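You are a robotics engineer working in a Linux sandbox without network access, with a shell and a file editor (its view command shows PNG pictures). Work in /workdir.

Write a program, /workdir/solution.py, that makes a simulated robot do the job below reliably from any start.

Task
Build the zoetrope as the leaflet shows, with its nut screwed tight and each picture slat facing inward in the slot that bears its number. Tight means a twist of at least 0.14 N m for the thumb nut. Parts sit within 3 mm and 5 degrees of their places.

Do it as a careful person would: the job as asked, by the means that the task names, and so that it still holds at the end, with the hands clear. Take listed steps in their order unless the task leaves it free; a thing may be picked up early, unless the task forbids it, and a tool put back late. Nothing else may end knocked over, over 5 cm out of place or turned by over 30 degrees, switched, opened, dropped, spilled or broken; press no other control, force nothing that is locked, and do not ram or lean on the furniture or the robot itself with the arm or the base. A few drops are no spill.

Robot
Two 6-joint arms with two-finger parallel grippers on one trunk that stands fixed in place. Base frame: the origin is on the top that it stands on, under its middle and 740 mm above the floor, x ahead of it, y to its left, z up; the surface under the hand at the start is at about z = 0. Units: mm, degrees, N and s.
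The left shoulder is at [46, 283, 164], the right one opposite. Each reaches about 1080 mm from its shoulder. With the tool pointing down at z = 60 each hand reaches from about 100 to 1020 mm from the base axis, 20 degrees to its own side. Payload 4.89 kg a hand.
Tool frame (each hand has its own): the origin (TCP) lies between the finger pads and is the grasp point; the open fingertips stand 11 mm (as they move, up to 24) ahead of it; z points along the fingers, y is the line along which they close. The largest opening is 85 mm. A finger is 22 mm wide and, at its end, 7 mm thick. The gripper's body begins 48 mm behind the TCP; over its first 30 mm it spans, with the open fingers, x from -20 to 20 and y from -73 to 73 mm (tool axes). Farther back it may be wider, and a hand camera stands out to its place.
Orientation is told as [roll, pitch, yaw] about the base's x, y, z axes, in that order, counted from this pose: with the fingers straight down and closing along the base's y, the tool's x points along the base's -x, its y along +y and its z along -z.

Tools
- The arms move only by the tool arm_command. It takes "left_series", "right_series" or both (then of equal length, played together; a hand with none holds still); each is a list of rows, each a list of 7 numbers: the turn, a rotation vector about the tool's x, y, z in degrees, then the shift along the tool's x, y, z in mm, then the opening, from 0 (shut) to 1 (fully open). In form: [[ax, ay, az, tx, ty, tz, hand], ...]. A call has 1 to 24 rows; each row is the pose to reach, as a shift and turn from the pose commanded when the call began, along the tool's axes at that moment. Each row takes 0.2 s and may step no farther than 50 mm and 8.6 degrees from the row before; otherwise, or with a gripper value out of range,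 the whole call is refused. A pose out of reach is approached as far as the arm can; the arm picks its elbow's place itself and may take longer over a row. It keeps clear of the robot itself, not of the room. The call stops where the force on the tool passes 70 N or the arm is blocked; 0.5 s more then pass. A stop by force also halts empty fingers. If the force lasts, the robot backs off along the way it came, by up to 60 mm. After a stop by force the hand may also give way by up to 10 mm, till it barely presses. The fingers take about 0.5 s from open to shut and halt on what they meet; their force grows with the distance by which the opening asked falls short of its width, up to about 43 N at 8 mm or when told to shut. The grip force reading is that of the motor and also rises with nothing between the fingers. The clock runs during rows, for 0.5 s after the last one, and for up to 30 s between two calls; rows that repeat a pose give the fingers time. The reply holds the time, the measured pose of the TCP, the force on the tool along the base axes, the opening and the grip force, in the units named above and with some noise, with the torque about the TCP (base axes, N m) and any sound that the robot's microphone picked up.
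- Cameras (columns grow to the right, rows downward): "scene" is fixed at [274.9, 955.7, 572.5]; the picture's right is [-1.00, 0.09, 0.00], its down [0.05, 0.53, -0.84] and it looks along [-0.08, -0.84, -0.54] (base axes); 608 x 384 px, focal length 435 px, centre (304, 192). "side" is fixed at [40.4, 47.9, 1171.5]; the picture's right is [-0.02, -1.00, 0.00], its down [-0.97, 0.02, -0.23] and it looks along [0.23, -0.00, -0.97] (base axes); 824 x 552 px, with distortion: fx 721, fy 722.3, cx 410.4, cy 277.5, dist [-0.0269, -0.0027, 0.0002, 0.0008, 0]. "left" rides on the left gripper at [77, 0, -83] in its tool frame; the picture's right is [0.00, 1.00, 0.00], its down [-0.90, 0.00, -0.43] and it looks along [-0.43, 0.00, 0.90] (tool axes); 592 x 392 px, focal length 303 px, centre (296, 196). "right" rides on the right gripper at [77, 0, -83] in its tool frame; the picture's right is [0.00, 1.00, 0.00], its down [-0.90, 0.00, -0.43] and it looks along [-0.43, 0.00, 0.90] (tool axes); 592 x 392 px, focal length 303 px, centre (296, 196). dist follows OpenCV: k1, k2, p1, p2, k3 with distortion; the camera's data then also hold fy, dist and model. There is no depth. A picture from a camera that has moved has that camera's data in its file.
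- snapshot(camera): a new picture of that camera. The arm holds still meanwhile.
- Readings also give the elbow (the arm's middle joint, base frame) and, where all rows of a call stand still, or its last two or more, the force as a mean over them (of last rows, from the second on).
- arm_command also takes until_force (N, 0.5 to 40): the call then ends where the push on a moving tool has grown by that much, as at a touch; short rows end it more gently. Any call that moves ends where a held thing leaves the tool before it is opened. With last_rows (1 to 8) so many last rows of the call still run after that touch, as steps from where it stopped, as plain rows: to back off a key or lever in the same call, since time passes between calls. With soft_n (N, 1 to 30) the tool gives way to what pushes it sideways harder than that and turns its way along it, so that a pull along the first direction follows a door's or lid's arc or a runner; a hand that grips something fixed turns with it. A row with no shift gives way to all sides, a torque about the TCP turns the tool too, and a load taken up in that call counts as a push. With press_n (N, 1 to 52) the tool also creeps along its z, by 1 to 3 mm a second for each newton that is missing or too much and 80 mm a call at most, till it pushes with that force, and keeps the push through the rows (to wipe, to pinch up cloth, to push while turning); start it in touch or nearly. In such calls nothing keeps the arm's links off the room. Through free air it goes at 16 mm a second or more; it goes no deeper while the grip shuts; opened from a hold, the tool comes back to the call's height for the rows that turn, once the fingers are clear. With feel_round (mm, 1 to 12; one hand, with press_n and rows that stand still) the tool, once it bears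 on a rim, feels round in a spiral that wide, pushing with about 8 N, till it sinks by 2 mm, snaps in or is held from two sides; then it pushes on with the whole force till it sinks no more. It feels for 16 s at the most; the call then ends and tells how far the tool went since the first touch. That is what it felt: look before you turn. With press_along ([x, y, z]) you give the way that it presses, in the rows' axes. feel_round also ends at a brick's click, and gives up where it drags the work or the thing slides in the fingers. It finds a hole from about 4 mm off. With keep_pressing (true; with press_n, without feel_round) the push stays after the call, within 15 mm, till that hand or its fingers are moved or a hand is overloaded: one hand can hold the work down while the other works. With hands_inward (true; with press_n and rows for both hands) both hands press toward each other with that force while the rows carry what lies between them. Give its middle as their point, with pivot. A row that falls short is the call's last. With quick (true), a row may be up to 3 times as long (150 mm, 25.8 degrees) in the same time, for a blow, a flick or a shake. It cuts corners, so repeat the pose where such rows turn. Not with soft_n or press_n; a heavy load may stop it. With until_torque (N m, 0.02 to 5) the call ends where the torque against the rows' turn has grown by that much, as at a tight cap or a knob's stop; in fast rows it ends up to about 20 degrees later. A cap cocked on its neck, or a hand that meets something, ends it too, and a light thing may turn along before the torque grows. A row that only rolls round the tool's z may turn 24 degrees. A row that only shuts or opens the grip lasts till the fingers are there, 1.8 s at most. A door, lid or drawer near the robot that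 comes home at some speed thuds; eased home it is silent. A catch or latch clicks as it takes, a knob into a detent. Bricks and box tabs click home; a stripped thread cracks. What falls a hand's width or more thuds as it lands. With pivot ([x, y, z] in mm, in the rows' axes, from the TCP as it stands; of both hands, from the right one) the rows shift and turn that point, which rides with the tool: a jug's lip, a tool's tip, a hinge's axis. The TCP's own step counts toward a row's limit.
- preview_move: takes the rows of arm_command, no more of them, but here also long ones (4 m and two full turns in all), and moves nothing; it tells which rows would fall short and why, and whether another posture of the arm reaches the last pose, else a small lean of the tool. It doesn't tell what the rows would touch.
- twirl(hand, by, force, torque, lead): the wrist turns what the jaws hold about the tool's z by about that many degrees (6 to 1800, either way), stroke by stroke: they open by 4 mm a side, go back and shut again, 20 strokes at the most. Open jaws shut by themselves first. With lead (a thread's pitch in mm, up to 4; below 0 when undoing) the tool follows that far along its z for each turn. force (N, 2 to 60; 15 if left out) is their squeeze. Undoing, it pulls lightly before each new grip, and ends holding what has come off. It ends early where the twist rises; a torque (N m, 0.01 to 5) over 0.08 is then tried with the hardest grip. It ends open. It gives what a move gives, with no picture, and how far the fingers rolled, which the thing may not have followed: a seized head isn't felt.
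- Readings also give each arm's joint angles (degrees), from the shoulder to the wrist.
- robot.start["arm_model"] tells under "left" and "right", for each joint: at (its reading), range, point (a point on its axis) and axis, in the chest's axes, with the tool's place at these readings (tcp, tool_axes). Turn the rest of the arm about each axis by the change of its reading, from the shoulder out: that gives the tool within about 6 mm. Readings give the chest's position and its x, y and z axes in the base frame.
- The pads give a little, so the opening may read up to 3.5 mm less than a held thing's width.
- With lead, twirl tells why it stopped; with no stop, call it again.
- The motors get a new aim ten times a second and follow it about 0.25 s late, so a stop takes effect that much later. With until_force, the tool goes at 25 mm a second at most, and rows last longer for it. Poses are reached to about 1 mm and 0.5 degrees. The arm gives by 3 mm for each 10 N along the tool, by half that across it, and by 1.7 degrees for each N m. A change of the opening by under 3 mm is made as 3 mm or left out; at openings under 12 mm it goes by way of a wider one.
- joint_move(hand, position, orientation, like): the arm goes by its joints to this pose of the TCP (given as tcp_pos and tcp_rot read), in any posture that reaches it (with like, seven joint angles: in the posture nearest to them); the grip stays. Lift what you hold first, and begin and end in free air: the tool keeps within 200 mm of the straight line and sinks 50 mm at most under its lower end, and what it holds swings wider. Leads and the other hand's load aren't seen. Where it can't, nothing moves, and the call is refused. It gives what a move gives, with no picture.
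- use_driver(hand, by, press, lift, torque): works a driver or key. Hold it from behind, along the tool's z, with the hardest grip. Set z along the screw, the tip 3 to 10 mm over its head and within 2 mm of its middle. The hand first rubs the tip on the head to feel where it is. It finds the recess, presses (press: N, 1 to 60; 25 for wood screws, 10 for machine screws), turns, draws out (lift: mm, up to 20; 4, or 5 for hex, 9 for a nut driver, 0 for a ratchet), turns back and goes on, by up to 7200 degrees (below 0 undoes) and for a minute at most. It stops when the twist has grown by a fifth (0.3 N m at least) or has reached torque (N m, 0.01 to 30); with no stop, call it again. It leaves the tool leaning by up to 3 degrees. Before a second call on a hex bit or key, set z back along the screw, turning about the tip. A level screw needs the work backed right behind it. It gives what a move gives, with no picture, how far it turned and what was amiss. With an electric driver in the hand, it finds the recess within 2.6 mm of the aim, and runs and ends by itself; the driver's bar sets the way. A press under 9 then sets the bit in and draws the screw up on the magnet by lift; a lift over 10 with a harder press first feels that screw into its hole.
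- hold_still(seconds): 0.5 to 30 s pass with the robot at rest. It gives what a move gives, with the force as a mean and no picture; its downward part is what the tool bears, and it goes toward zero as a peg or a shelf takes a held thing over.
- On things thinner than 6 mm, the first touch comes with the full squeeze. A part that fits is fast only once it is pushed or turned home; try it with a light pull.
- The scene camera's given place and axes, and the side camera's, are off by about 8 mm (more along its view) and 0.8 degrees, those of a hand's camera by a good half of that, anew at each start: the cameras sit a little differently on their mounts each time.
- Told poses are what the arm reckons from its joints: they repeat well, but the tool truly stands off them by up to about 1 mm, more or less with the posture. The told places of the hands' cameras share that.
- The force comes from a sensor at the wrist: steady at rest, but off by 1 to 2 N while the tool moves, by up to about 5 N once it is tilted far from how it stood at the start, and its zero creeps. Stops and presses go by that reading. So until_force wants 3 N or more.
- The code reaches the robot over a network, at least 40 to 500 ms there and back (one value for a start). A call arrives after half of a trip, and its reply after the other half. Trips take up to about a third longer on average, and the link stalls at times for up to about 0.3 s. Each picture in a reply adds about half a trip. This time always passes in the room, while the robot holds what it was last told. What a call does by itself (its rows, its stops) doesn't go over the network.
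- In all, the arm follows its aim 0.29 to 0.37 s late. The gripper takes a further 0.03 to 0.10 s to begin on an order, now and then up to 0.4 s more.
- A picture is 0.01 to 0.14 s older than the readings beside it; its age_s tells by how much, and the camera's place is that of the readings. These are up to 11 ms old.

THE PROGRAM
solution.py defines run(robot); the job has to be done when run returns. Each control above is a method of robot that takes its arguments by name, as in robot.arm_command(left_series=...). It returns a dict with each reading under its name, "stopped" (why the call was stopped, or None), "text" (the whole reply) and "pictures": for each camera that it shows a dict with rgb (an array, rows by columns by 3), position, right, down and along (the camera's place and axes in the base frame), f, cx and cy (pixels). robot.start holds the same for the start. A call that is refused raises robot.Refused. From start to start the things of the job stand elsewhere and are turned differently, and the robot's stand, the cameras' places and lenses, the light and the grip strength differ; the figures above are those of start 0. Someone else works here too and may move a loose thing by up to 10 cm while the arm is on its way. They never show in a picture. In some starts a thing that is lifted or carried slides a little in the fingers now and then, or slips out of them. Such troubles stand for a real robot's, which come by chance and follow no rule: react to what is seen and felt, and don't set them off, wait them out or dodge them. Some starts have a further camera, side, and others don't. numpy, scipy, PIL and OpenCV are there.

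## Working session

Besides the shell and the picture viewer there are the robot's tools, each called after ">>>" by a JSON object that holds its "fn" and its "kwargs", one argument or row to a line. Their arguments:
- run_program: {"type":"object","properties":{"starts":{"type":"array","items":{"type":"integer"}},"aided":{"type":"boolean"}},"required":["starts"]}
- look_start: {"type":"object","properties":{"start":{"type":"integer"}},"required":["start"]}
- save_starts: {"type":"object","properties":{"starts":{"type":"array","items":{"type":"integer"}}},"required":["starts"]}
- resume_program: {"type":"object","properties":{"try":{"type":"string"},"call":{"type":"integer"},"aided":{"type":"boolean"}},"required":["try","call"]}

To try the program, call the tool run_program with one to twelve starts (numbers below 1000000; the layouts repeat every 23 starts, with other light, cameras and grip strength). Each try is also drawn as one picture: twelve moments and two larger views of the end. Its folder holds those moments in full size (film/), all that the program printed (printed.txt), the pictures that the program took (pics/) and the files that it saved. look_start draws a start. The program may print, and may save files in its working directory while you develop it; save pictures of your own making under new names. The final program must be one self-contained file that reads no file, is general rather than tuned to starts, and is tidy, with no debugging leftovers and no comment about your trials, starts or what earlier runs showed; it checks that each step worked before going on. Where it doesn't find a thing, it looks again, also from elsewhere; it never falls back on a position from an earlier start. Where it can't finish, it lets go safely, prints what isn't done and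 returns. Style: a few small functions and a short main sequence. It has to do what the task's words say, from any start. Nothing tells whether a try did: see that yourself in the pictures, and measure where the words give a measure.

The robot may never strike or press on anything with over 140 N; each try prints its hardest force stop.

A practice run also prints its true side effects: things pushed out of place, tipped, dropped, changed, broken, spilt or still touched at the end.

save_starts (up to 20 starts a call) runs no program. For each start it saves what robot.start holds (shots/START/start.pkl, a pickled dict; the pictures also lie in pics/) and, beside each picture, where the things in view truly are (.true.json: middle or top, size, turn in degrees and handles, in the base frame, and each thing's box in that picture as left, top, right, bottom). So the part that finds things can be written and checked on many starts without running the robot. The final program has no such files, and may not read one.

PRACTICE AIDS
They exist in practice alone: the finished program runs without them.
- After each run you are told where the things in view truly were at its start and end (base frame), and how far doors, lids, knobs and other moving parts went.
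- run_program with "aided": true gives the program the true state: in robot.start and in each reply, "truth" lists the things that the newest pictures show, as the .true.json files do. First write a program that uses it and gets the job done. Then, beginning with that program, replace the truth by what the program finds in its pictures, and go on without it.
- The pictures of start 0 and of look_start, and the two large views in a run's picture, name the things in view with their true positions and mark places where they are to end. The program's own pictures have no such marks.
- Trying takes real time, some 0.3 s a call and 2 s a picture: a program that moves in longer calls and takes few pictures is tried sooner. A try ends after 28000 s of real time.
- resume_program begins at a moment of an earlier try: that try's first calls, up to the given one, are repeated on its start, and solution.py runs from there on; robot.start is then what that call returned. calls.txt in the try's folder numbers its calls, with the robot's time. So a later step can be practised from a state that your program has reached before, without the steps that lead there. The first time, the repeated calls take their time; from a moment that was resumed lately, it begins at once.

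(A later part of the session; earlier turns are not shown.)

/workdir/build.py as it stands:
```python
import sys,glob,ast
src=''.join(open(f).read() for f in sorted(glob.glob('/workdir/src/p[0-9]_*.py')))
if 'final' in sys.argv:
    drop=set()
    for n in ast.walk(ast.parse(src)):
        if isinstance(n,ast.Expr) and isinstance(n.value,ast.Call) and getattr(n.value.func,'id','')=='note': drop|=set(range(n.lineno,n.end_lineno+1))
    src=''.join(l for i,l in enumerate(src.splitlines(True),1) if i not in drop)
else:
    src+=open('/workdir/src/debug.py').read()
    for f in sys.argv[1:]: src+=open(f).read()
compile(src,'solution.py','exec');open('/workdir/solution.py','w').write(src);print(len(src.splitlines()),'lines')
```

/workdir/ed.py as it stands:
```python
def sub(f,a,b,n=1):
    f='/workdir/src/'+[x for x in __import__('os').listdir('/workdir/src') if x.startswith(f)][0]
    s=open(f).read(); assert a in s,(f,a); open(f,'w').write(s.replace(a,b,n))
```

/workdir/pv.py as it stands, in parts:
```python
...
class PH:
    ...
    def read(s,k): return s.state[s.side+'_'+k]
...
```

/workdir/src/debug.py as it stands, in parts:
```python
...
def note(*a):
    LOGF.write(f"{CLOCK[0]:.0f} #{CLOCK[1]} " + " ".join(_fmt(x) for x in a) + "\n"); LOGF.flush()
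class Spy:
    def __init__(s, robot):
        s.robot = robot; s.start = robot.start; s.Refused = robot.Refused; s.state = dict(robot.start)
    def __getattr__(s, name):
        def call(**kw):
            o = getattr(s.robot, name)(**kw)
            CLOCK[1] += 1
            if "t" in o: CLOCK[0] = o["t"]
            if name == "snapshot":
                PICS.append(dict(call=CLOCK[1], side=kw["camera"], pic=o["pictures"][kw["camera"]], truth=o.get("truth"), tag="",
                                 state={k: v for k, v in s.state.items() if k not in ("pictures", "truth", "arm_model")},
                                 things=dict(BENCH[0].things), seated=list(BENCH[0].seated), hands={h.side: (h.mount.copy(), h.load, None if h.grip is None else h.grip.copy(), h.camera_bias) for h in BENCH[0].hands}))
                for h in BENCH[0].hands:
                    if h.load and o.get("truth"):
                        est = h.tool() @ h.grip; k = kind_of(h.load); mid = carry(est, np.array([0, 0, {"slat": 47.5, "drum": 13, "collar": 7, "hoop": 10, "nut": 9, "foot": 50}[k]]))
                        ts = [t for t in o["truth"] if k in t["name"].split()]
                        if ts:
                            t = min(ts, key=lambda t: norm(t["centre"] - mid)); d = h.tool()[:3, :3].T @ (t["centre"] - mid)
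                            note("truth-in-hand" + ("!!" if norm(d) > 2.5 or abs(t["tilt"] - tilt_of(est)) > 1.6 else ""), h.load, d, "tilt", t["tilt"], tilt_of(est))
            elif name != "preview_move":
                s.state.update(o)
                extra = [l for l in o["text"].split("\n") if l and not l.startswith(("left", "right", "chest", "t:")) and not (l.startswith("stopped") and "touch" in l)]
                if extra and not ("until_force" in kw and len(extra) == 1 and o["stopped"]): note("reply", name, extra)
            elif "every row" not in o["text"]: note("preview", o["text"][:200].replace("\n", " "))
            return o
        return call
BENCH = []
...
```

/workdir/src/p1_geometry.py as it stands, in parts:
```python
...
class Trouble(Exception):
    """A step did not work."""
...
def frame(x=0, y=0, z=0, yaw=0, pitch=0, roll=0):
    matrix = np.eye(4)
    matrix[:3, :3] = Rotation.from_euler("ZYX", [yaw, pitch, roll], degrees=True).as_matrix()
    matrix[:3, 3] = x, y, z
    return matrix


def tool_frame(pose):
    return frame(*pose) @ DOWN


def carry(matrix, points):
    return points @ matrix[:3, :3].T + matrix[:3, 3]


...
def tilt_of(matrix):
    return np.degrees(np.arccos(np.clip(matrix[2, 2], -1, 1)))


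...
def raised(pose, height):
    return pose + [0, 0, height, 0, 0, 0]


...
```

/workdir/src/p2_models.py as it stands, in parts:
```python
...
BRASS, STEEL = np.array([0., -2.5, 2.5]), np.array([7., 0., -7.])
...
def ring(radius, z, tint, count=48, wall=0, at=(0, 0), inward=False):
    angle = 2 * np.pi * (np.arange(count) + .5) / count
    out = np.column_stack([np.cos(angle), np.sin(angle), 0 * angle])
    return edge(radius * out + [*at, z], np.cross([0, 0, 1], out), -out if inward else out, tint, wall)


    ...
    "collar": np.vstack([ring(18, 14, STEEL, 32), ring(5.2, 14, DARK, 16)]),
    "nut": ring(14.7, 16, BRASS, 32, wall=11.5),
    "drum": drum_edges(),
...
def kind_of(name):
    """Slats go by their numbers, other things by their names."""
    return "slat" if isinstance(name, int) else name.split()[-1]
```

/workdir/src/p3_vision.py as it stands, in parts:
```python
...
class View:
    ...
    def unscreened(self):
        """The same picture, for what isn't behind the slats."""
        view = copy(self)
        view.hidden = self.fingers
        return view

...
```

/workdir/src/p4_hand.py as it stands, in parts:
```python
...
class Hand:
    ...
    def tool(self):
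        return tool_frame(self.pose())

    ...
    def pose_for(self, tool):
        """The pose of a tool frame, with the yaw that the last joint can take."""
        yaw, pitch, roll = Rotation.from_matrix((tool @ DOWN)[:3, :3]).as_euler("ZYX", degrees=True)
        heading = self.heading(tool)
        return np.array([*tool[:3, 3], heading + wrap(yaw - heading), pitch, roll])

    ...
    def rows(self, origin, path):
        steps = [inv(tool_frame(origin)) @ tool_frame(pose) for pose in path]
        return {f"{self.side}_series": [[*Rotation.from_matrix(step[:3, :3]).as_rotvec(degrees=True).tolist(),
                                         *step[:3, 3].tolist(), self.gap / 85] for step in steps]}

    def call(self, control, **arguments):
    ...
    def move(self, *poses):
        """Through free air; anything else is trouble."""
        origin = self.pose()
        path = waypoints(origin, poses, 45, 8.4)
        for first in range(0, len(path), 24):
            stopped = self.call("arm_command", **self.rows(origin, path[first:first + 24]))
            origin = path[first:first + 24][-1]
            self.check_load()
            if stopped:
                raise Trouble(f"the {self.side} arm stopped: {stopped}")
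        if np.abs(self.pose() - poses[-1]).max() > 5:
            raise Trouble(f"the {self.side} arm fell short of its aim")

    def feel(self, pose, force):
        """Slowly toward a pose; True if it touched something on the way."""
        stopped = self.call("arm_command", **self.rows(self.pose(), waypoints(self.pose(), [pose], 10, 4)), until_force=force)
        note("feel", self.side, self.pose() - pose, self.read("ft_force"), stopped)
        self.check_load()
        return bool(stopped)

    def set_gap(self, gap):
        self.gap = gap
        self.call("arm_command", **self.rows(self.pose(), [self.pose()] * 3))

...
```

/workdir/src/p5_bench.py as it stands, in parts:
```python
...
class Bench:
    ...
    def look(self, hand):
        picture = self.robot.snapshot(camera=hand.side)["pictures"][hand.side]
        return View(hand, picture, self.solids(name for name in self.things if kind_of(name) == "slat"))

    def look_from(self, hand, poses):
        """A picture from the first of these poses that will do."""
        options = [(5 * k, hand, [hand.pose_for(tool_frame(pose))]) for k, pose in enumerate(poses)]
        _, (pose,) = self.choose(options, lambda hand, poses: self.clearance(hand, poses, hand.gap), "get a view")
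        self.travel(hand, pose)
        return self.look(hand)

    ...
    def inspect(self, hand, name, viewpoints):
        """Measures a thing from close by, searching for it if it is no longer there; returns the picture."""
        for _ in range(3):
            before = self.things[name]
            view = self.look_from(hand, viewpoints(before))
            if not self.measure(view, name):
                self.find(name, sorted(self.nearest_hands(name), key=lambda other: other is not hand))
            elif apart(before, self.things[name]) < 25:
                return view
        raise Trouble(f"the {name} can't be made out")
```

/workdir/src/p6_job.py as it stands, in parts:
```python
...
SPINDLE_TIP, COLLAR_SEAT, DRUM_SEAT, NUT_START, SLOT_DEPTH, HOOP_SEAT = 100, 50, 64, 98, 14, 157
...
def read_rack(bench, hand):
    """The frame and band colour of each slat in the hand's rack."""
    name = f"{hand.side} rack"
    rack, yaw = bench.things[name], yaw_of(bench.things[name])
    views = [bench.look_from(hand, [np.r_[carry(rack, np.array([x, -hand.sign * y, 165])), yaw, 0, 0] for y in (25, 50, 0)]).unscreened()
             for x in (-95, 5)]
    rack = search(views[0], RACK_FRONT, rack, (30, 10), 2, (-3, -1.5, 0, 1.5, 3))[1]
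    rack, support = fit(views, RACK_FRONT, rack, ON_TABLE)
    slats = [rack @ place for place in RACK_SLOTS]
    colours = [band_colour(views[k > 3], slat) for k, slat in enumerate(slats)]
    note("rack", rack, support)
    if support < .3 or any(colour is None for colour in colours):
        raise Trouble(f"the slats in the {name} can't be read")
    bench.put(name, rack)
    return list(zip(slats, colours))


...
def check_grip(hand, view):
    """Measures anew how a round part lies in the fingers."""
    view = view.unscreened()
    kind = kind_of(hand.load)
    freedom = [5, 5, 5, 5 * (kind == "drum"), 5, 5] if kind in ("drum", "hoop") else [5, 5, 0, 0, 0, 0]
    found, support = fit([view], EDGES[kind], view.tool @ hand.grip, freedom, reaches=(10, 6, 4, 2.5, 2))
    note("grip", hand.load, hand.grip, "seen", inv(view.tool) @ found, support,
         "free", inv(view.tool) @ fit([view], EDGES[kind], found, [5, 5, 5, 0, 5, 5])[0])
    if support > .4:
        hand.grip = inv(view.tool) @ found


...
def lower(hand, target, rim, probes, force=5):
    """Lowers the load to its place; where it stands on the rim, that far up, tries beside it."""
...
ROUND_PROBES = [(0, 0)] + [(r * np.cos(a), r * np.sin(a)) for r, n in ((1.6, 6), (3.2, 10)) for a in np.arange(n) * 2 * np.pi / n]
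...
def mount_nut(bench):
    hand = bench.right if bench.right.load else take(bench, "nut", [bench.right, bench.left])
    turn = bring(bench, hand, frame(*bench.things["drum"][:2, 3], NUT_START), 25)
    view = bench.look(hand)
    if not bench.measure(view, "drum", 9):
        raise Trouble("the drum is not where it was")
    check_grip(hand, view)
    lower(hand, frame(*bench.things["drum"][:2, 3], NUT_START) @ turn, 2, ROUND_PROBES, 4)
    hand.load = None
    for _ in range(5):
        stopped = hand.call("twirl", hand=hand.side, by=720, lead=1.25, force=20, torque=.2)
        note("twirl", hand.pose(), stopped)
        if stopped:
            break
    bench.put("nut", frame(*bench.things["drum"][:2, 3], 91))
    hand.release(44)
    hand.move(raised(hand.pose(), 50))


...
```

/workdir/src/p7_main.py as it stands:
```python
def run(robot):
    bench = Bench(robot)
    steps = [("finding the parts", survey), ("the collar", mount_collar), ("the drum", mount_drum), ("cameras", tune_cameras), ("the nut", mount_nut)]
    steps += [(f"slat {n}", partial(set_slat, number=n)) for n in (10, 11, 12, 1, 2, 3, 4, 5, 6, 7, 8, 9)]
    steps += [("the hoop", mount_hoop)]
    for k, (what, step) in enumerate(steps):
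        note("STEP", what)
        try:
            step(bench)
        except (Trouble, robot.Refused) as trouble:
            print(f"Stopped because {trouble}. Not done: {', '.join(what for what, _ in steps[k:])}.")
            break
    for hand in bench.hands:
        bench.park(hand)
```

```bash
cd /workdir; python3 - <<'E'
from ed import sub
sub('p2','ring(14.7, 16, BRASS','ring(14.8, 16, BRASS')
sub('p4','''        steps = [inv(tool_frame(origin)) @ tool_frame(pose) for pose in path]
        return {f"{self.side}_series": [[*Rotation.from_matrix(step[:3, :3]).as_rotvec(degrees=True).tolist(),
                                         *step[:3, 3].tolist(), self.gap / 85] for step in steps]}
''','''        rows = [np.zeros(7)]
        for pose in path:
            step = inv(tool_frame(origin)) @ tool_frame(pose)
            turn = Rotation.from_matrix(step[:3, :3]).as_rotvec(degrees=True)
            if norm(turn - rows[-1][:3]) > 180:  # the same turn, counted on past half a turn
                turn -= 360 * turn / norm(turn)
            rows.append(np.r_[turn, step[:3, 3], self.gap / 85])
        return {f"{self.side}_series": [row.tolist() for row in rows[1:]]}
''')
sub('p4','''        for first in range(0, len(path), 24):
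            stopped = self.call("arm_command", **self.rows(origin, path[first:first + 24]))
            origin = path[first:first + 24][-1]
''','''        for part in (path[first:first + 20] for first in range(0, len(path), 20)):
            stopped = self.call("arm_command", **self.rows(origin, part))
            origin = part[-1]
''')
sub('p6','''    views = [bench.look_from(hand, [np.r_[carry(rack, np.array([x, -hand.sign * y, 165])), yaw, 0, 0] for y in (25, 50, 0)]).unscreened()
             for x in (-95, 5)]
''','''    views = [bench.look_from(hand, [np.r_[carry(rack, np.array([x, -hand.sign * y, 165])), yaw, 0, 0] for y in ys]).unscreened()
             for x, ys in ((-95, (25, 50, 0)), (5, (0, 10)))]
''')
sub('p6','''if kind in ("drum", "hoop") else [5, 5, 0, 0, 0, 0]''','''if kind in ("drum", "hoop") else [5, 5, 5, 0, 0, 0]''')
sub('p6','''    lower(hand, frame(*bench.things["drum"][:2, 3], NUT_START) @ turn, 2, ROUND_PROBES, 4)
    hand.load = None
''','''    pose = hand.pose_for(frame(*bench.things["drum"][:2, 3], NUT_START) @ turn @ inv(hand.grip))
    hand.move(raised(pose, 8))
    if not hand.feel(raised(pose, -6), 4):
        raise Trouble("the nut misses the spindle")
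    stopped = hand.call("arm_command", **hand.rows(hand.pose(), [hand.pose()] * 3), press_n=8, feel_round=3)
    note("nut felt", hand.pose() - pose)
    if "two sides" not in str(stopped):
        raise Trouble("the nut doesn't find the thread")
    hand.load = None
''')
sub('p7','''        try:
            step(bench)
        except (Trouble, robot.Refused) as trouble:
            print(f"Stopped because {trouble}. Not done: {', '.join(what for what, _ in steps[k:])}.")
            break
''','''        for _ in range(3):
            try:
                step(bench)
                break
            except (Trouble, robot.Refused) as trouble:
                note("TROUBLE", trouble)
                print(what, trouble)
                if any(hand.load for hand in bench.hands) or "slipped" in str(trouble):
                    for hand in bench.hands:
                        bench.look(hand)
                    return
                for hand in bench.hands:
                    if hand.pose()[2] < 200:
                        hand.set_gap(max(hand.read("finger_gap"), 20))
                        hand.move(raised(hand.pose(), 50))
        else:
            break
''')
# debug: truth-in-hand on every reply
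s=open('src/debug.py').read()
a=s.index('                for h in BENCH[0].hands:\n                    if h.load and o.get');b=s.index('            elif name != "preview_move":')
s=s[:a]+'                _inhand(o, True)\n'+s[b:]
s=s.replace('''                s.state.update(o)
''','''                s.state.update(o)
                if BENCH: BENCH[0].left.readings.update(o); _inhand(o, False)
''')
s=s.replace('class Spy:','''def _inhand(o, always):
    for h in BENCH[0].hands:
        if h.load and o.get("truth") and h.grip is not None:
            est = h.tool() @ h.grip; k = kind_of(h.load); mid = carry(est, np.array([0, 0, {"slat": 47.5, "drum": 13, "collar": 7, "hoop": 10, "nut": 8, "foot": 50}[k]]))
            ts = [t for t in o["truth"] if k in t["name"].split()]
            if ts:
                t = min(ts, key=lambda t: norm(t["centre"] - mid)); d = h.tool()[:3, :3].T @ (t["centre"] - mid)
                bad = norm(d) > 2 or abs(t["tilt"] - tilt_of(est)) > 1.6
                if bad or always: note("truth-in-hand" + ("!!" if bad else ""), h.load, d, "tilt", t["tilt"], tilt_of(est), "at", h.pose()[:3], "gap", h.read("finger_gap"))
class Spy:''')
open('src/debug.py','w').write(s)
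E
python3 build.py
```

```text
1028 lines
```

>>> {"fn": "run_program", "kwargs": {
  "starts": [0,1,3,4,5,6,7,8,9,10,11,25],
  "aided": true
}}

```text
start 0: the program ran to its end; ended at 790 s after 369 calls; force stops 0; side effects: none; picture: runs/017_start0/film.png
truly, at the start (base frame, mm): zoetrope foot middle [294.0, 30.0, 50.0], turned -105.0 degrees; steel collar middle [145.0, 112.0, 7.0], turned -75.0 degrees; slotted drum middle [313.0, 429.0, 13.0], turned -96.0 degrees; picture slat middle [265.0, -96.0, 53.0], turned -90.0 degrees; picture slat middle [170.0, 216.0, 53.0], turned -90.0 degrees; picture slat middle [360.0, 216.0, 53.0], turned -90.0 degrees; picture slat middle [170.0, -96.0, 53.0], turned -90.0 degrees; picture slat middle [265.0, 216.0, 53.0], turned -90.0 degrees; picture slat middle [360.0, -96.0, 53.0], turned -90.0 degrees; picture slat middle [170.0, 280.0, 53.0], turned -90.0 degrees; picture slat middle [265.0, -160.0, 53.0], turned -90.0 degrees; picture slat middle [360.0, -160.0, 53.0], turned -90.0 degrees; picture slat middle [265.0, 280.0, 53.0], turned -90.0 degrees; picture slat middle [170.0, -160.0, 53.0], turned -90.0 degrees; picture slat middle [360.0, 280.0, 53.0], turned -90.0 degrees; red hoop middle [286.0, -341.0, 10.0], turned -62.0 degrees
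truly, at the end (base frame, mm): zoetrope foot middle [294.0, 30.0, 50.0], turned -106.0 degrees; steel collar middle [294.0, 30.0, 57.0], turned -72.0 degrees; slotted drum middle [294.0, 29.0, 77.0], turned -106.0 degrees; picture slat middle [380.0, 5.0, 117.0], turned -106.0 degrees; picture slat middle [352.0, -30.0, 117.0], turned -136.0 degrees; picture slat middle [314.0, -51.0, 117.0], turned -166.0 degrees; picture slat middle [270.0, -56.0, 117.0], turned 164.0 degrees; picture slat middle [235.0, -28.0, 117.0], turned 134.0 degrees; picture slat middle [214.0, 9.0, 117.0], turned 104.0 degrees; picture slat middle [215.0, 52.0, 117.0], turned 74.0 degrees; picture slat middle [236.0, 89.0, 117.0], turned 44.0 degrees; picture slat middle [275.0, 110.0, 117.0], turned 14.0 degrees; picture slat middle [317.0, 109.0, 117.0], turned -16.0 degrees; picture slat middle [354.0, 87.0, 117.0], turned -46.0 degrees; picture slat middle [381.0, 51.0, 117.0], turned -76.0 degrees; red hoop middle [295.0, 30.0, 171.0], turned -63.0 degrees

start 1: the program ran to its end; ended at 779 s after 438 calls; force stops 0; side effects: none; picture: runs/017_start1/film.png
truly, at the start (base frame, mm): zoetrope foot middle [293.0, 63.0, 50.0], turned -102.0 degrees; steel collar middle [106.0, 98.0, 7.0], turned -120.0 degrees; slotted drum middle [257.0, 464.0, 13.0], turned -120.0 degrees; picture slat middle [265.0, -96.0, 53.0], turned -90.0 degrees; picture slat middle [170.0, 216.0, 53.0], turned -90.0 degrees; picture slat middle [360.0, 216.0, 53.0], turned -90.0 degrees; picture slat middle [170.0, -96.0, 53.0], turned -90.0 degrees; picture slat middle [265.0, 216.0, 53.0], turned -90.0 degrees; picture slat middle [360.0, -96.0, 53.0], turned -90.0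 degrees; picture slat middle [170.0, 280.0, 53.0], turned -90.0 degrees; picture slat middle [265.0, -160.0, 53.0], turned -90.0 degrees; picture slat middle [360.0, -160.0, 53.0], turned -90.0 degrees; picture slat middle [265.0, 280.0, 53.0], turned -90.0 degrees; picture slat middle [170.0, -160.0, 53.0], turned -90.0 degrees; picture slat middle [360.0, 280.0, 53.0], turned -90.0 degrees; red hoop middle [266.0, -344.0, 10.0], turned -92.0 degrees
truly, at the end (base frame, mm): zoetrope foot middle [292.0, 62.0, 50.0], turned -102.0 degrees; steel collar middle [292.0, 62.0, 57.0], turned -120.0 degrees; slotted drum middle [292.0, 62.0, 77.0], turned -120.0 degrees; picture slat middle [369.0, 18.0, 117.0], turned -120.0 degrees; picture slat middle [337.0, -15.0, 117.0], turned -150.0 degrees; picture slat middle [292.0, -27.0, 117.0], turned -180.0 degrees; picture slat middle [248.0, -15.0, 117.0], turned 150.0 degrees; picture slat middle [220.0, 20.0, 117.0], turned 120.0 degrees; picture slat middle [209.0, 62.0, 117.0], turned 90.0 degrees; picture slat middle [220.0, 103.0, 117.0], turned 60.0 degrees; picture slat middle [250.0, 134.0, 118.0], turned 30.0 degrees; picture slat middle [292.0, 150.0, 117.0], turned 0.0 degrees; picture slat middle [334.0, 134.0, 117.0], turned -30.0 degrees; picture slat middle [364.0, 103.0, 117.0], turned -60.0 degrees; picture slat middle [375.0, 62.0, 117.0], turned -90.0 degrees; red hoop middle [292.0, 60.0, 175.0], turned -92.0 degrees
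finding the parts the slats in the right rack can't be read

start 3: the program ran to its end; ended at 590 s after 251 calls; force stops 0; side effects: zt slat1 is still touched; picture: runs/017_start3/film.png
truly, at the start (base frame, mm): zoetrope foot middle [322.0, 113.0, 50.0], turned -85.0 degrees; steel collar middle [191.0, 178.0, 7.0], turned -70.0 degrees; slotted drum middle [275.0, 469.0, 13.0], turned -88.0 degrees; picture slat middle [315.0, -46.0, 53.0], turned -90.0 degrees; picture slat middle [220.0, 266.0, 53.0], turned -90.0 degrees; picture slat middle [410.0, 266.0, 53.0], turned -90.0 degrees; picture slat middle [220.0, -46.0, 53.0], turned -90.0 degrees; picture slat middle [315.0, 266.0, 53.0], turned -90.0 degrees; picture slat middle [410.0, -46.0, 53.0], turned -90.0 degrees; picture slat middle [220.0, 330.0, 53.0], turned -90.0 degrees; picture slat middle [315.0, -110.0, 53.0], turned -90.0 degrees; picture slat middle [410.0, -110.0, 53.0], turned -90.0 degrees; picture slat middle [315.0, 330.0, 53.0], turned -90.0 degrees; picture slat middle [220.0, -110.0, 53.0], turned -90.0 degrees; picture slat middle [410.0, 330.0, 53.0], turned -90.0 degrees; red hoop middle [203.0, -257.0, 10.0], turned -89.0 degrees
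truly, at the end (base frame, mm): zoetrope foot middle [322.0, 112.0, 50.0], turned -85.0 degrees; steel collar middle [321.0, 112.0, 57.0], turned -70.0 degrees; slotted drum middle [321.0, 112.0, 77.0], turned -85.0 degrees; picture slat middle [406.0, 104.0, 122.0], turned -85.0 degrees; picture slat middle [220.0, 266.0, 53.0], turned -90.0 degrees; picture slat middle [410.0, 266.0, 53.0], turned -90.0 degrees; picture slat middle [220.0, -46.0, 53.0], turned -90.0 degrees; picture slat middle [315.0, 266.0, 53.0], turned -90.0 degrees; picture slat middle [410.0, -46.0, 53.0], turned -90.0 degrees; picture slat middle [220.0, 330.0, 53.0], turned -90.0 degrees; picture slat middle [315.0, -110.0, 53.0], turned -90.0 degrees; picture slat middle [410.0, -110.0, 53.0], turned -90.0 degrees; picture slat middle [313.0, 201.0, 117.0], turned 5.0 degrees; picture slat middle [358.0, 194.0, 117.0], turned -25.0 degrees; picture slat middle [394.0, 164.0, 117.0], turned -55.0 degrees; red hoop middle [203.0, -257.0, 10.0], turned -89.0 degrees
the nut the fingers missed the nut
slat 1 the slat won't go into its place

start 4: the program ran to its end; ended at 728 s after 374 calls; force stops 0; side effects: none; picture: runs/017_start4/film.png
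truly, at the start (base frame, mm): zoetrope foot middle [342.0, 132.0, 50.0], turned -81.0 degrees; steel collar middle [164.0, 91.0, 7.0], turned -91.0 degrees; slotted drum middle [258.0, 490.0, 13.0], turned -96.0 degrees; picture slat middle [315.0, -46.0, 53.0], turned -90.0 degrees; picture slat middle [220.0, 266.0, 53.0], turned -90.0 degrees; picture slat middle [410.0, 266.0, 53.0], turned -90.0 degrees; picture slat middle [220.0, -46.0, 53.0], turned -90.0 degrees; picture slat middle [315.0, 266.0, 53.0], turned -90.0 degrees; picture slat middle [410.0, -46.0, 53.0], turned -90.0 degrees; picture slat middle [220.0, 330.0, 53.0], turned -90.0 degrees; picture slat middle [315.0, -110.0, 53.0], turned -90.0 degrees; picture slat middle [410.0, -110.0, 53.0], turned -90.0 degrees; picture slat middle [315.0, 330.0, 53.0], turned -90.0 degrees; picture slat middle [220.0, -110.0, 53.0], turned -90.0 degrees; picture slat middle [410.0, 330.0, 53.0], turned -90.0 degrees; red hoop middle [353.0, -303.0, 10.0], turned -102.0 degrees
truly, at the end (base frame, mm): zoetrope foot middle [342.0, 131.0, 50.0], turned -81.0 degrees; steel collar middle [342.0, 132.0, 57.0], turned -92.0 degrees; slotted drum middle [342.0, 131.0, 77.0], turned -106.0 degrees; picture slat middle [427.0, 106.0, 117.0], turned -106.0 degrees; picture slat middle [403.0, 67.0, 117.0], turned -136.0 degrees; picture slat middle [363.0, 45.0, 117.0], turned -166.0 degrees; picture slat middle [318.0, 49.0, 118.0], turned 164.0 degrees; picture slat middle [282.0, 74.0, 117.0], turned 134.0 degrees; picture slat middle [261.0, 111.0, 117.0], turned 104.0 degrees; picture slat middle [262.0, 155.0, 117.0], turned 74.0 degrees; picture slat middle [285.0, 191.0, 117.0], turned 44.0 degrees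; picture slat middle [321.0, 215.0, 118.0], turned 14.0 degrees; picture slat middle [366.0, 214.0, 118.0], turned -16.0 degrees; picture slat middle [402.0, 188.0, 117.0], turned -46.0 degrees; picture slat middle [428.0, 152.0, 117.0], turned -76.0 degrees; red hoop middle [341.0, 131.0, 169.0], turned -103.0 degrees

start 5: the program ran to its end; ended at 756 s after 367 calls; force stops 0; side effects: none; picture: runs/017_start5/film.png
truly, at the start (base frame, mm): zoetrope foot middle [331.0, 78.0, 50.0], turned -99.0 degrees; steel collar middle [140.0, 112.0, 7.0], turned -86.0 degrees; slotted drum middle [421.0, 515.0, 13.0], turned -94.0 degrees; picture slat middle [315.0, -46.0, 53.0], turned -90.0 degrees; picture slat middle [220.0, 266.0, 53.0], turned -90.0 degrees; picture slat middle [410.0, 266.0, 53.0], turned -90.0 degrees; picture slat middle [220.0, -46.0, 53.0], turned -90.0 degrees; picture slat middle [315.0, 266.0, 53.0], turned -90.0 degrees; picture slat middle [410.0, -46.0, 53.0], turned -90.0 degrees; picture slat middle [220.0, 330.0, 53.0], turned -90.0 degrees; picture slat middle [315.0, -110.0, 53.0], turned -90.0 degrees; picture slat middle [410.0, -110.0, 53.0], turned -90.0 degrees; picture slat middle [315.0, 330.0, 53.0], turned -90.0 degrees; picture slat middle [220.0, -110.0, 53.0], turned -90.0 degrees; picture slat middle [410.0, 330.0, 53.0], turned -90.0 degrees; red hoop middle [237.0, -264.0, 10.0], turned -101.0 degrees
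truly, at the end (base frame, mm): zoetrope foot middle [332.0, 77.0, 50.0], turned -99.0 degrees; steel collar middle [332.0, 77.0, 57.0], turned -88.0 degrees; slotted drum middle [332.0, 77.0, 77.0], turned -88.0 degrees; picture slat middle [421.0, 80.0, 117.0], turned -88.0 degrees; picture slat middle [406.0, 36.0, 118.0], turned -118.0 degrees; picture slat middle [378.0, 2.0, 118.0], turned -148.0 degrees; picture slat middle [334.0, -8.0, 118.0], turned -178.0 degrees; picture slat middle [293.0, 4.0, 117.0], turned 152.0 degrees; picture slat middle [261.0, 33.0, 117.0], turned 122.0 degrees; picture slat middle [249.0, 74.0, 117.0], turned 92.0 degrees; picture slat middle [259.0, 116.0, 117.0], turned 62.0 degrees; picture slat middle [285.0, 152.0, 117.0], turned 32.0 degrees; picture slat middle [330.0, 160.0, 117.0], turned 2.0 degrees; picture slat middle [374.0, 155.0, 117.0], turned -28.0 degrees; picture slat middle [408.0, 123.0, 117.0], turned -58.0 degrees; red hoop middle [333.0, 75.0, 170.0], turned -101.0 degrees

start 6: the program ran to its end; ended at 171 s after 126 calls; force stops 0; side effects: none; picture: runs/017_start6/film.png
truly, at the start (base frame, mm): zoetrope foot middle [296.0, 66.0, 50.0], turned -72.0 degrees; steel collar middle [128.0, 89.0, 7.0], turned -79.0 degrees; slotted drum middle [276.0, 429.0, 13.0], turned -94.0 degrees; picture slat middle [265.0, -96.0, 53.0], turned -90.0 degrees; picture slat middle [170.0, 216.0, 53.0], turned -90.0 degrees; picture slat middle [360.0, 216.0, 53.0], turned -90.0 degrees; picture slat middle [170.0, -96.0, 53.0], turned -90.0 degrees; picture slat middle [265.0, 216.0, 53.0], turned -90.0 degrees; picture slat middle [360.0, -96.0, 53.0], turned -90.0 degrees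; picture slat middle [170.0, 280.0, 53.0], turned -90.0 degrees; picture slat middle [265.0, -160.0, 53.0], turned -90.0 degrees; picture slat middle [360.0, -160.0, 53.0], turned -90.0 degrees; picture slat middle [265.0, 280.0, 53.0], turned -90.0 degrees; picture slat middle [170.0, -160.0, 53.0], turned -90.0 degrees; picture slat middle [360.0, 280.0, 53.0], turned -90.0 degrees; red hoop middle [317.0, -342.0, 10.0], turned -125.0 degrees
truly, at the end (base frame, mm): zoetrope foot middle [296.0, 66.0, 50.0], turned -72.0 degrees; steel collar middle [296.0, 66.0, 57.0], turned -81.0 degrees; slotted drum middle [296.0, 66.0, 77.0], turned -90.0 degrees; picture slat middle [265.0, -96.0, 53.0], turned -90.0 degrees; picture slat middle [170.0, 216.0, 53.0], turned -90.0 degrees; picture slat middle [360.0, 216.0, 53.0], turned -90.0 degrees; picture slat middle [170.0, -96.0, 53.0], turned -90.0 degrees; picture slat middle [265.0, 216.0, 53.0], turned -90.0 degrees; picture slat middle [360.0, -96.0, 53.0], turned -90.0 degrees; picture slat middle [170.0, 280.0, 53.0], turned -90.0 degrees; picture slat middle [265.0, -160.0, 53.0], turned -90.0 degrees; picture slat middle [360.0, -160.0, 53.0], turned -90.0 degrees; picture slat middle [265.0, 280.0, 53.0], turned -90.0 degrees; picture slat middle [170.0, -160.0, 53.0], turned -90.0 degrees; picture slat middle [360.0, 280.0, 53.0], turned -90.0 degrees; red hoop middle [317.0, -342.0, 10.0], turned -125.0 degrees
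the nut there is no way to take the nut
the nut there is no way to take the nut
the nut there is no way to take the nut

start 7: the program ran to its end; ended at 624 s after 253 calls; force stops 0; side effects: none; picture: runs/017_start7/film.png
truly, at the start (base frame, mm): zoetrope foot middle [337.0, 130.0, 50.0], turned -104.0 degrees; steel collar middle [165.0, 145.0, 7.0], turned -56.0 degrees; slotted drum middle [260.0, 462.0, 13.0], turned -90.0 degrees; picture slat middle [315.0, -46.0, 53.0], turned -90.0 degrees; picture slat middle [220.0, 266.0, 53.0], turned -90.0 degrees; picture slat middle [410.0, 266.0, 53.0], turned -90.0 degrees; picture slat middle [220.0, -46.0, 53.0], turned -90.0 degrees; picture slat middle [315.0, 266.0, 53.0], turned -90.0 degrees; picture slat middle [410.0, -46.0, 53.0], turned -90.0 degrees; picture slat middle [220.0, 330.0, 53.0], turned -90.0 degrees; picture slat middle [315.0, -110.0, 53.0], turned -90.0 degrees; picture slat middle [410.0, -110.0, 53.0], turned -90.0 degrees; picture slat middle [315.0, 330.0, 53.0], turned -90.0 degrees; picture slat middle [220.0, -110.0, 53.0], turned -90.0 degrees; picture slat middle [410.0, 330.0, 53.0], turned -90.0 degrees; red hoop middle [373.0, -289.0, 10.0], turned -125.0 degrees
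truly, at the end (base frame, mm): zoetrope foot middle [335.0, 130.0, 50.0], turned -103.0 degrees; steel collar middle [335.0, 130.0, 57.0], turned -57.0 degrees; slotted drum middle [335.0, 130.0, 77.0], turned -91.0 degrees; picture slat middle [424.0, 130.0, 117.0], turned -91.0 degrees; picture slat middle [406.0, 88.0, 117.0], turned -121.0 degrees; picture slat middle [379.0, 53.0, 117.0], turned -150.0 degrees; picture slat middle [220.0, -46.0, 53.0], turned -90.0 degrees; picture slat middle [315.0, 266.0, 53.0], turned -90.0 degrees; picture slat middle [410.0, -46.0, 53.0], turned -90.0 degrees; picture slat middle [220.0, 330.0, 53.0], turned -90.0 degrees; picture slat middle [315.0, -110.0, 53.0], turned -90.0 degrees; picture slat middle [410.0, -110.0, 53.0], turned -90.0 degrees; picture slat middle [336.0, 217.0, 118.0], turned -1.0 degrees; picture slat middle [377.0, 202.0, 117.0], turned -31.0 degrees; picture slat middle [413.0, 174.0, 117.0], turned -60.0 degrees; red hoop middle [373.0, -289.0, 10.0], turned -125.0 degrees
slat 4 the slat slipped out of the fingers

start 8: the program ran to its end; ended at 703 s after 373 calls; force stops 0; side effects: none; picture: runs/017_start8/film.png
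truly, at the start (base frame, mm): zoetrope foot middle [354.0, 140.0, 50.0], turned -103.0 degrees; steel collar middle [183.0, 82.0, 7.0], turned -92.0 degrees; slotted drum middle [275.0, 514.0, 13.0], turned -106.0 degrees; picture slat middle [315.0, -46.0, 53.0], turned -90.0 degrees; picture slat middle [220.0, 266.0, 53.0], turned -90.0 degrees; picture slat middle [410.0, 266.0, 53.0], turned -90.0 degrees; picture slat middle [220.0, -46.0, 53.0], turned -90.0 degrees; picture slat middle [315.0, 266.0, 53.0], turned -90.0 degrees; picture slat middle [410.0, -46.0, 53.0], turned -90.0 degrees; picture slat middle [220.0, 330.0, 53.0], turned -90.0 degrees; picture slat middle [315.0, -110.0, 53.0], turned -90.0 degrees; picture slat middle [410.0, -110.0, 53.0], turned -90.0 degrees; picture slat middle [315.0, 330.0, 53.0], turned -90.0 degrees; picture slat middle [220.0, -110.0, 53.0], turned -90.0 degrees; picture slat middle [410.0, 330.0, 53.0], turned -90.0 degrees; red hoop middle [318.0, -291.0, 10.0], turned -101.0 degrees
truly, at the end (base frame, mm): zoetrope foot middle [351.0, 141.0, 50.0], turned -103.0 degrees; steel collar middle [351.0, 141.0, 57.0], turned -91.0 degrees; slotted drum middle [351.0, 140.0, 77.0], turned -107.0 degrees; picture slat middle [436.0, 115.0, 117.0], turned -107.0 degrees; picture slat middle [408.0, 80.0, 117.0], turned -137.0 degrees; picture slat middle [371.0, 56.0, 118.0], turned -167.0 degrees; picture slat middle [327.0, 59.0, 118.0], turned 163.0 degrees; picture slat middle [291.0, 84.0, 117.0], turned 133.0 degrees; picture slat middle [271.0, 122.0, 117.0], turned 103.0 degrees; picture slat middle [272.0, 164.0, 117.0], turned 73.0 degrees; picture slat middle [295.0, 201.0, 117.0], turned 43.0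 degrees; picture slat middle [331.0, 227.0, 117.0], turned 13.0 degrees; picture slat middle [376.0, 219.0, 117.0], turned -17.0 degrees; picture slat middle [412.0, 197.0, 117.0], turned -47.0 degrees; picture slat middle [438.0, 161.0, 117.0], turned -77.0 degrees; red hoop middle [349.0, 140.0, 170.0], turned -101.0 degrees

start 9: the program ran to its end; ended at 153 s after 111 calls; force stops 0; side effects: none; picture: runs/017_start9/film.png
truly, at the start (base frame, mm): zoetrope foot middle [306.0, 37.0, 50.0], turned -110.0 degrees; steel collar middle [132.0, 89.0, 7.0], turned -62.0 degrees; slotted drum middle [287.0, 459.0, 13.0], turned -110.0 degrees; picture slat middle [265.0, -96.0, 53.0], turned -90.0 degrees; picture slat middle [170.0, 216.0, 53.0], turned -90.0 degrees; picture slat middle [360.0, 216.0, 53.0], turned -90.0 degrees; picture slat middle [170.0, -96.0, 53.0], turned -90.0 degrees; picture slat middle [265.0, 216.0, 53.0], turned -90.0 degrees; picture slat middle [360.0, -96.0, 53.0], turned -90.0 degrees; picture slat middle [170.0, 280.0, 53.0], turned -90.0 degrees; picture slat middle [265.0, -160.0, 53.0], turned -90.0 degrees; picture slat middle [360.0, -160.0, 53.0], turned -90.0 degrees; picture slat middle [265.0, 280.0, 53.0], turned -90.0 degrees; picture slat middle [170.0, -160.0, 53.0], turned -90.0 degrees; picture slat middle [360.0, 280.0, 53.0], turned -90.0 degrees; red hoop middle [276.0, -360.0, 10.0], turned -113.0 degrees
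truly, at the end (base frame, mm): zoetrope foot middle [373.0, 33.0, 50.0], turned -108.0 degrees; steel collar middle [373.0, 34.0, 57.0], turned -61.0 degrees; slotted drum middle [287.0, 459.0, 13.0], turned -110.0 degrees; picture slat middle [265.0, -96.0, 53.0], turned -90.0 degrees; picture slat middle [170.0, 216.0, 53.0], turned -90.0 degrees; picture slat middle [360.0, 216.0, 53.0], turned -90.0 degrees; picture slat middle [170.0, -96.0, 53.0], turned -90.0 degrees; picture slat middle [265.0, 216.0, 53.0], turned -90.0 degrees; picture slat middle [360.0, -96.0, 53.0], turned -90.0 degrees; picture slat middle [170.0, 280.0, 53.0], turned -90.0 degrees; picture slat middle [265.0, -160.0, 53.0], turned -90.0 degrees; picture slat middle [360.0, -160.0, 53.0], turned -90.0 degrees; picture slat middle [265.0, 280.0, 53.0], turned -90.0 degrees; picture slat middle [170.0, -160.0, 53.0], turned -90.0 degrees; picture slat middle [360.0, 280.0, 53.0], turned -90.0 degrees; red hoop middle [276.0, -360.0, 10.0], turned -113.0 degrees
the drum there is no clear way for the left hand
the drum there is no clear way for the left hand
the drum there is no clear way for the left hand

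start 10: the program ran to its end; ended at 183 s after 168 calls; force stops 0; side effects: none; picture: runs/017_start10/film.png
truly, at the start (base frame, mm): zoetrope foot middle [338.0, 120.0, 50.0], turned -103.0 degrees; steel collar middle [185.0, 156.0, 7.0], turned -115.0 degrees; slotted drum middle [242.0, 505.0, 13.0], turned -98.0 degrees; picture slat middle [315.0, -46.0, 53.0], turned -90.0 degrees; picture slat middle [220.0, 266.0, 53.0], turned -90.0 degrees; picture slat middle [410.0, 266.0, 53.0], turned -90.0 degrees; picture slat middle [220.0, -46.0, 53.0], turned -90.0 degrees; picture slat middle [315.0, 266.0, 53.0], turned -90.0 degrees; picture slat middle [410.0, -46.0, 53.0], turned -90.0 degrees; picture slat middle [220.0, 330.0, 53.0], turned -90.0 degrees; picture slat middle [315.0, -110.0, 53.0], turned -90.0 degrees; picture slat middle [410.0, -110.0, 53.0], turned -90.0 degrees; picture slat middle [315.0, 330.0, 53.0], turned -90.0 degrees; picture slat middle [220.0, -110.0, 53.0], turned -90.0 degrees; picture slat middle [410.0, 330.0, 53.0], turned -90.0 degrees; red hoop middle [348.0, -289.0, 10.0], turned -94.0 degrees
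truly, at the end (base frame, mm): zoetrope foot middle [338.0, 120.0, 50.0], turned -103.0 degrees; steel collar middle [338.0, 119.0, 57.0], turned -116.0 degrees; slotted drum middle [338.0, 120.0, 77.0], turned -90.0 degrees; picture slat middle [315.0, -46.0, 53.0], turned -90.0 degrees; picture slat middle [220.0, 266.0, 53.0], turned -90.0 degrees; picture slat middle [410.0, 266.0, 53.0], turned -90.0 degrees; picture slat middle [220.0, -46.0, 53.0], turned -90.0 degrees; picture slat middle [315.0, 266.0, 53.0], turned -90.0 degrees; picture slat middle [410.0, -46.0, 53.0], turned -90.0 degrees; picture slat middle [220.0, 330.0, 53.0], turned -90.0 degrees; picture slat middle [315.0, -110.0, 53.0], turned -90.0 degrees; picture slat middle [410.0, -110.0, 53.0], turned -90.0 degrees; picture slat middle [315.0, 330.0, 53.0], turned -90.0 degrees; picture slat middle [220.0, -110.0, 53.0], turned -90.0 degrees; picture slat middle [410.0, 330.0, 53.0], turned -90.0 degrees; red hoop middle [348.0, -289.0, 10.0], turned -94.0 degrees
the nut the fingers missed the nut
the nut there is no way to take the nut
the nut there is no way to take the nut

start 11: the program ran to its end; ended at 692 s after 367 calls; force stops 0; side effects: none; picture: runs/017_start11/film.png
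truly, at the start (base frame, mm): zoetrope foot middle [362.0, 127.0, 50.0], turned -114.0 degrees; steel collar middle [166.0, 101.0, 7.0], turned -119.0 degrees; slotted drum middle [363.0, 516.0, 13.0], turned -78.0 degrees; picture slat middle [315.0, -46.0, 53.0], turned -90.0 degrees; picture slat middle [220.0, 266.0, 53.0], turned -90.0 degrees; picture slat middle [410.0, 266.0, 53.0], turned -90.0 degrees; picture slat middle [220.0, -46.0, 53.0], turned -90.0 degrees; picture slat middle [315.0, 266.0, 53.0], turned -90.0 degrees; picture slat middle [410.0, -46.0, 53.0], turned -90.0 degrees; picture slat middle [220.0, 330.0, 53.0], turned -90.0 degrees; picture slat middle [315.0, -110.0, 53.0], turned -90.0 degrees; picture slat middle [410.0, -110.0, 53.0], turned -90.0 degrees; picture slat middle [315.0, 330.0, 53.0], turned -90.0 degrees; picture slat middle [220.0, -110.0, 53.0], turned -90.0 degrees; picture slat middle [410.0, 330.0, 53.0], turned -90.0 degrees; red hoop middle [234.0, -305.0, 10.0], turned -98.0 degrees
truly, at the end (base frame, mm): zoetrope foot middle [362.0, 127.0, 50.0], turned -114.0 degrees; slotted drum middle [362.0, 127.0, 77.0], turned -77.0 degrees; picture slat middle [449.0, 147.0, 117.0], turned -77.0 degrees; picture slat middle [441.0, 102.0, 117.0], turned -107.0 degrees; picture slat middle [419.0, 66.0, 117.0], turned -137.0 degrees; picture slat middle [380.0, 46.0, 117.0], turned -167.0 degrees; picture slat middle [337.0, 46.0, 117.0], turned 163.0 degrees; picture slat middle [301.0, 70.0, 117.0], turned 133.0 degrees; picture slat middle [278.0, 107.0, 118.0], turned 103.0 degrees; picture slat middle [283.0, 151.0, 117.0], turned 73.0 degrees; picture slat middle [301.0, 191.0, 117.0], turned 43.0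 degrees; picture slat middle [343.0, 207.0, 117.0], turned 13.0 degrees; picture slat middle [388.0, 212.0, 117.0], turned -17.0 degrees; picture slat middle [427.0, 187.0, 117.0], turned -47.0 degrees; red hoop middle [363.0, 123.0, 170.0], turned -99.0 degrees; thumb nut middle [362.0, 127.0, 100.0], turned 109.0 degrees

start 25: the program ran to its end; ended at 746 s after 382 calls; force stops 0; side effects: none; picture: runs/017_start25/film.png
truly, at the start (base frame, mm): zoetrope foot middle [358.0, 108.0, 50.0], turned -90.0 degrees; steel collar middle [205.0, 120.0, 7.0], turned -103.0 degrees; slotted drum middle [275.0, 488.0, 13.0], turned -104.0 degrees; picture slat middle [315.0, -46.0, 53.0], turned -90.0 degrees; picture slat middle [220.0, 266.0, 53.0], turned -90.0 degrees; picture slat middle [410.0, 266.0, 53.0], turned -90.0 degrees; picture slat middle [220.0, -46.0, 53.0], turned -90.0 degrees; picture slat middle [315.0, 266.0, 53.0], turned -90.0 degrees; picture slat middle [410.0, -46.0, 53.0], turned -90.0 degrees; picture slat middle [220.0, 330.0, 53.0], turned -90.0 degrees; picture slat middle [315.0, -110.0, 53.0], turned -90.0 degrees; picture slat middle [410.0, -110.0, 53.0], turned -90.0 degrees; picture slat middle [315.0, 330.0, 53.0], turned -90.0 degrees; picture slat middle [220.0, -110.0, 53.0], turned -90.0 degrees; picture slat middle [410.0, 330.0, 53.0], turned -90.0 degrees; red hoop middle [231.0, -279.0, 10.0], turned -88.0 degrees
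truly, at the end (base frame, mm): zoetrope foot middle [358.0, 108.0, 50.0], turned -90.0 degrees; steel collar middle [359.0, 108.0, 57.0], turned -96.0 degrees; slotted drum middle [359.0, 108.0, 77.0], turned -105.0 degrees; picture slat middle [439.0, 87.0, 117.0], turned -105.0 degrees; picture slat middle [422.0, 46.0, 117.0], turned -135.0 degrees; picture slat middle [382.0, 22.0, 117.0], turned -165.0 degrees; picture slat middle [336.0, 24.0, 118.0], turned 165.0 degrees; picture slat middle [300.0, 49.0, 117.0], turned 135.0 degrees; picture slat middle [279.0, 86.0, 117.0], turned 105.0 degrees; picture slat middle [278.0, 129.0, 117.0], turned 75.0 degrees; picture slat middle [300.0, 166.0, 117.0], turned 45.0 degrees; picture slat middle [335.0, 193.0, 117.0], turned 15.0 degrees; picture slat middle [380.0, 188.0, 117.0], turned -15.0 degrees; picture slat middle [417.0, 167.0, 117.0], turned -45.0 degrees; picture slat middle [445.0, 131.0, 117.0], turned -75.0 degrees; red hoop middle [360.0, 107.0, 175.0], turned -88.0 degrees
the collar the fingers missed the collar
```

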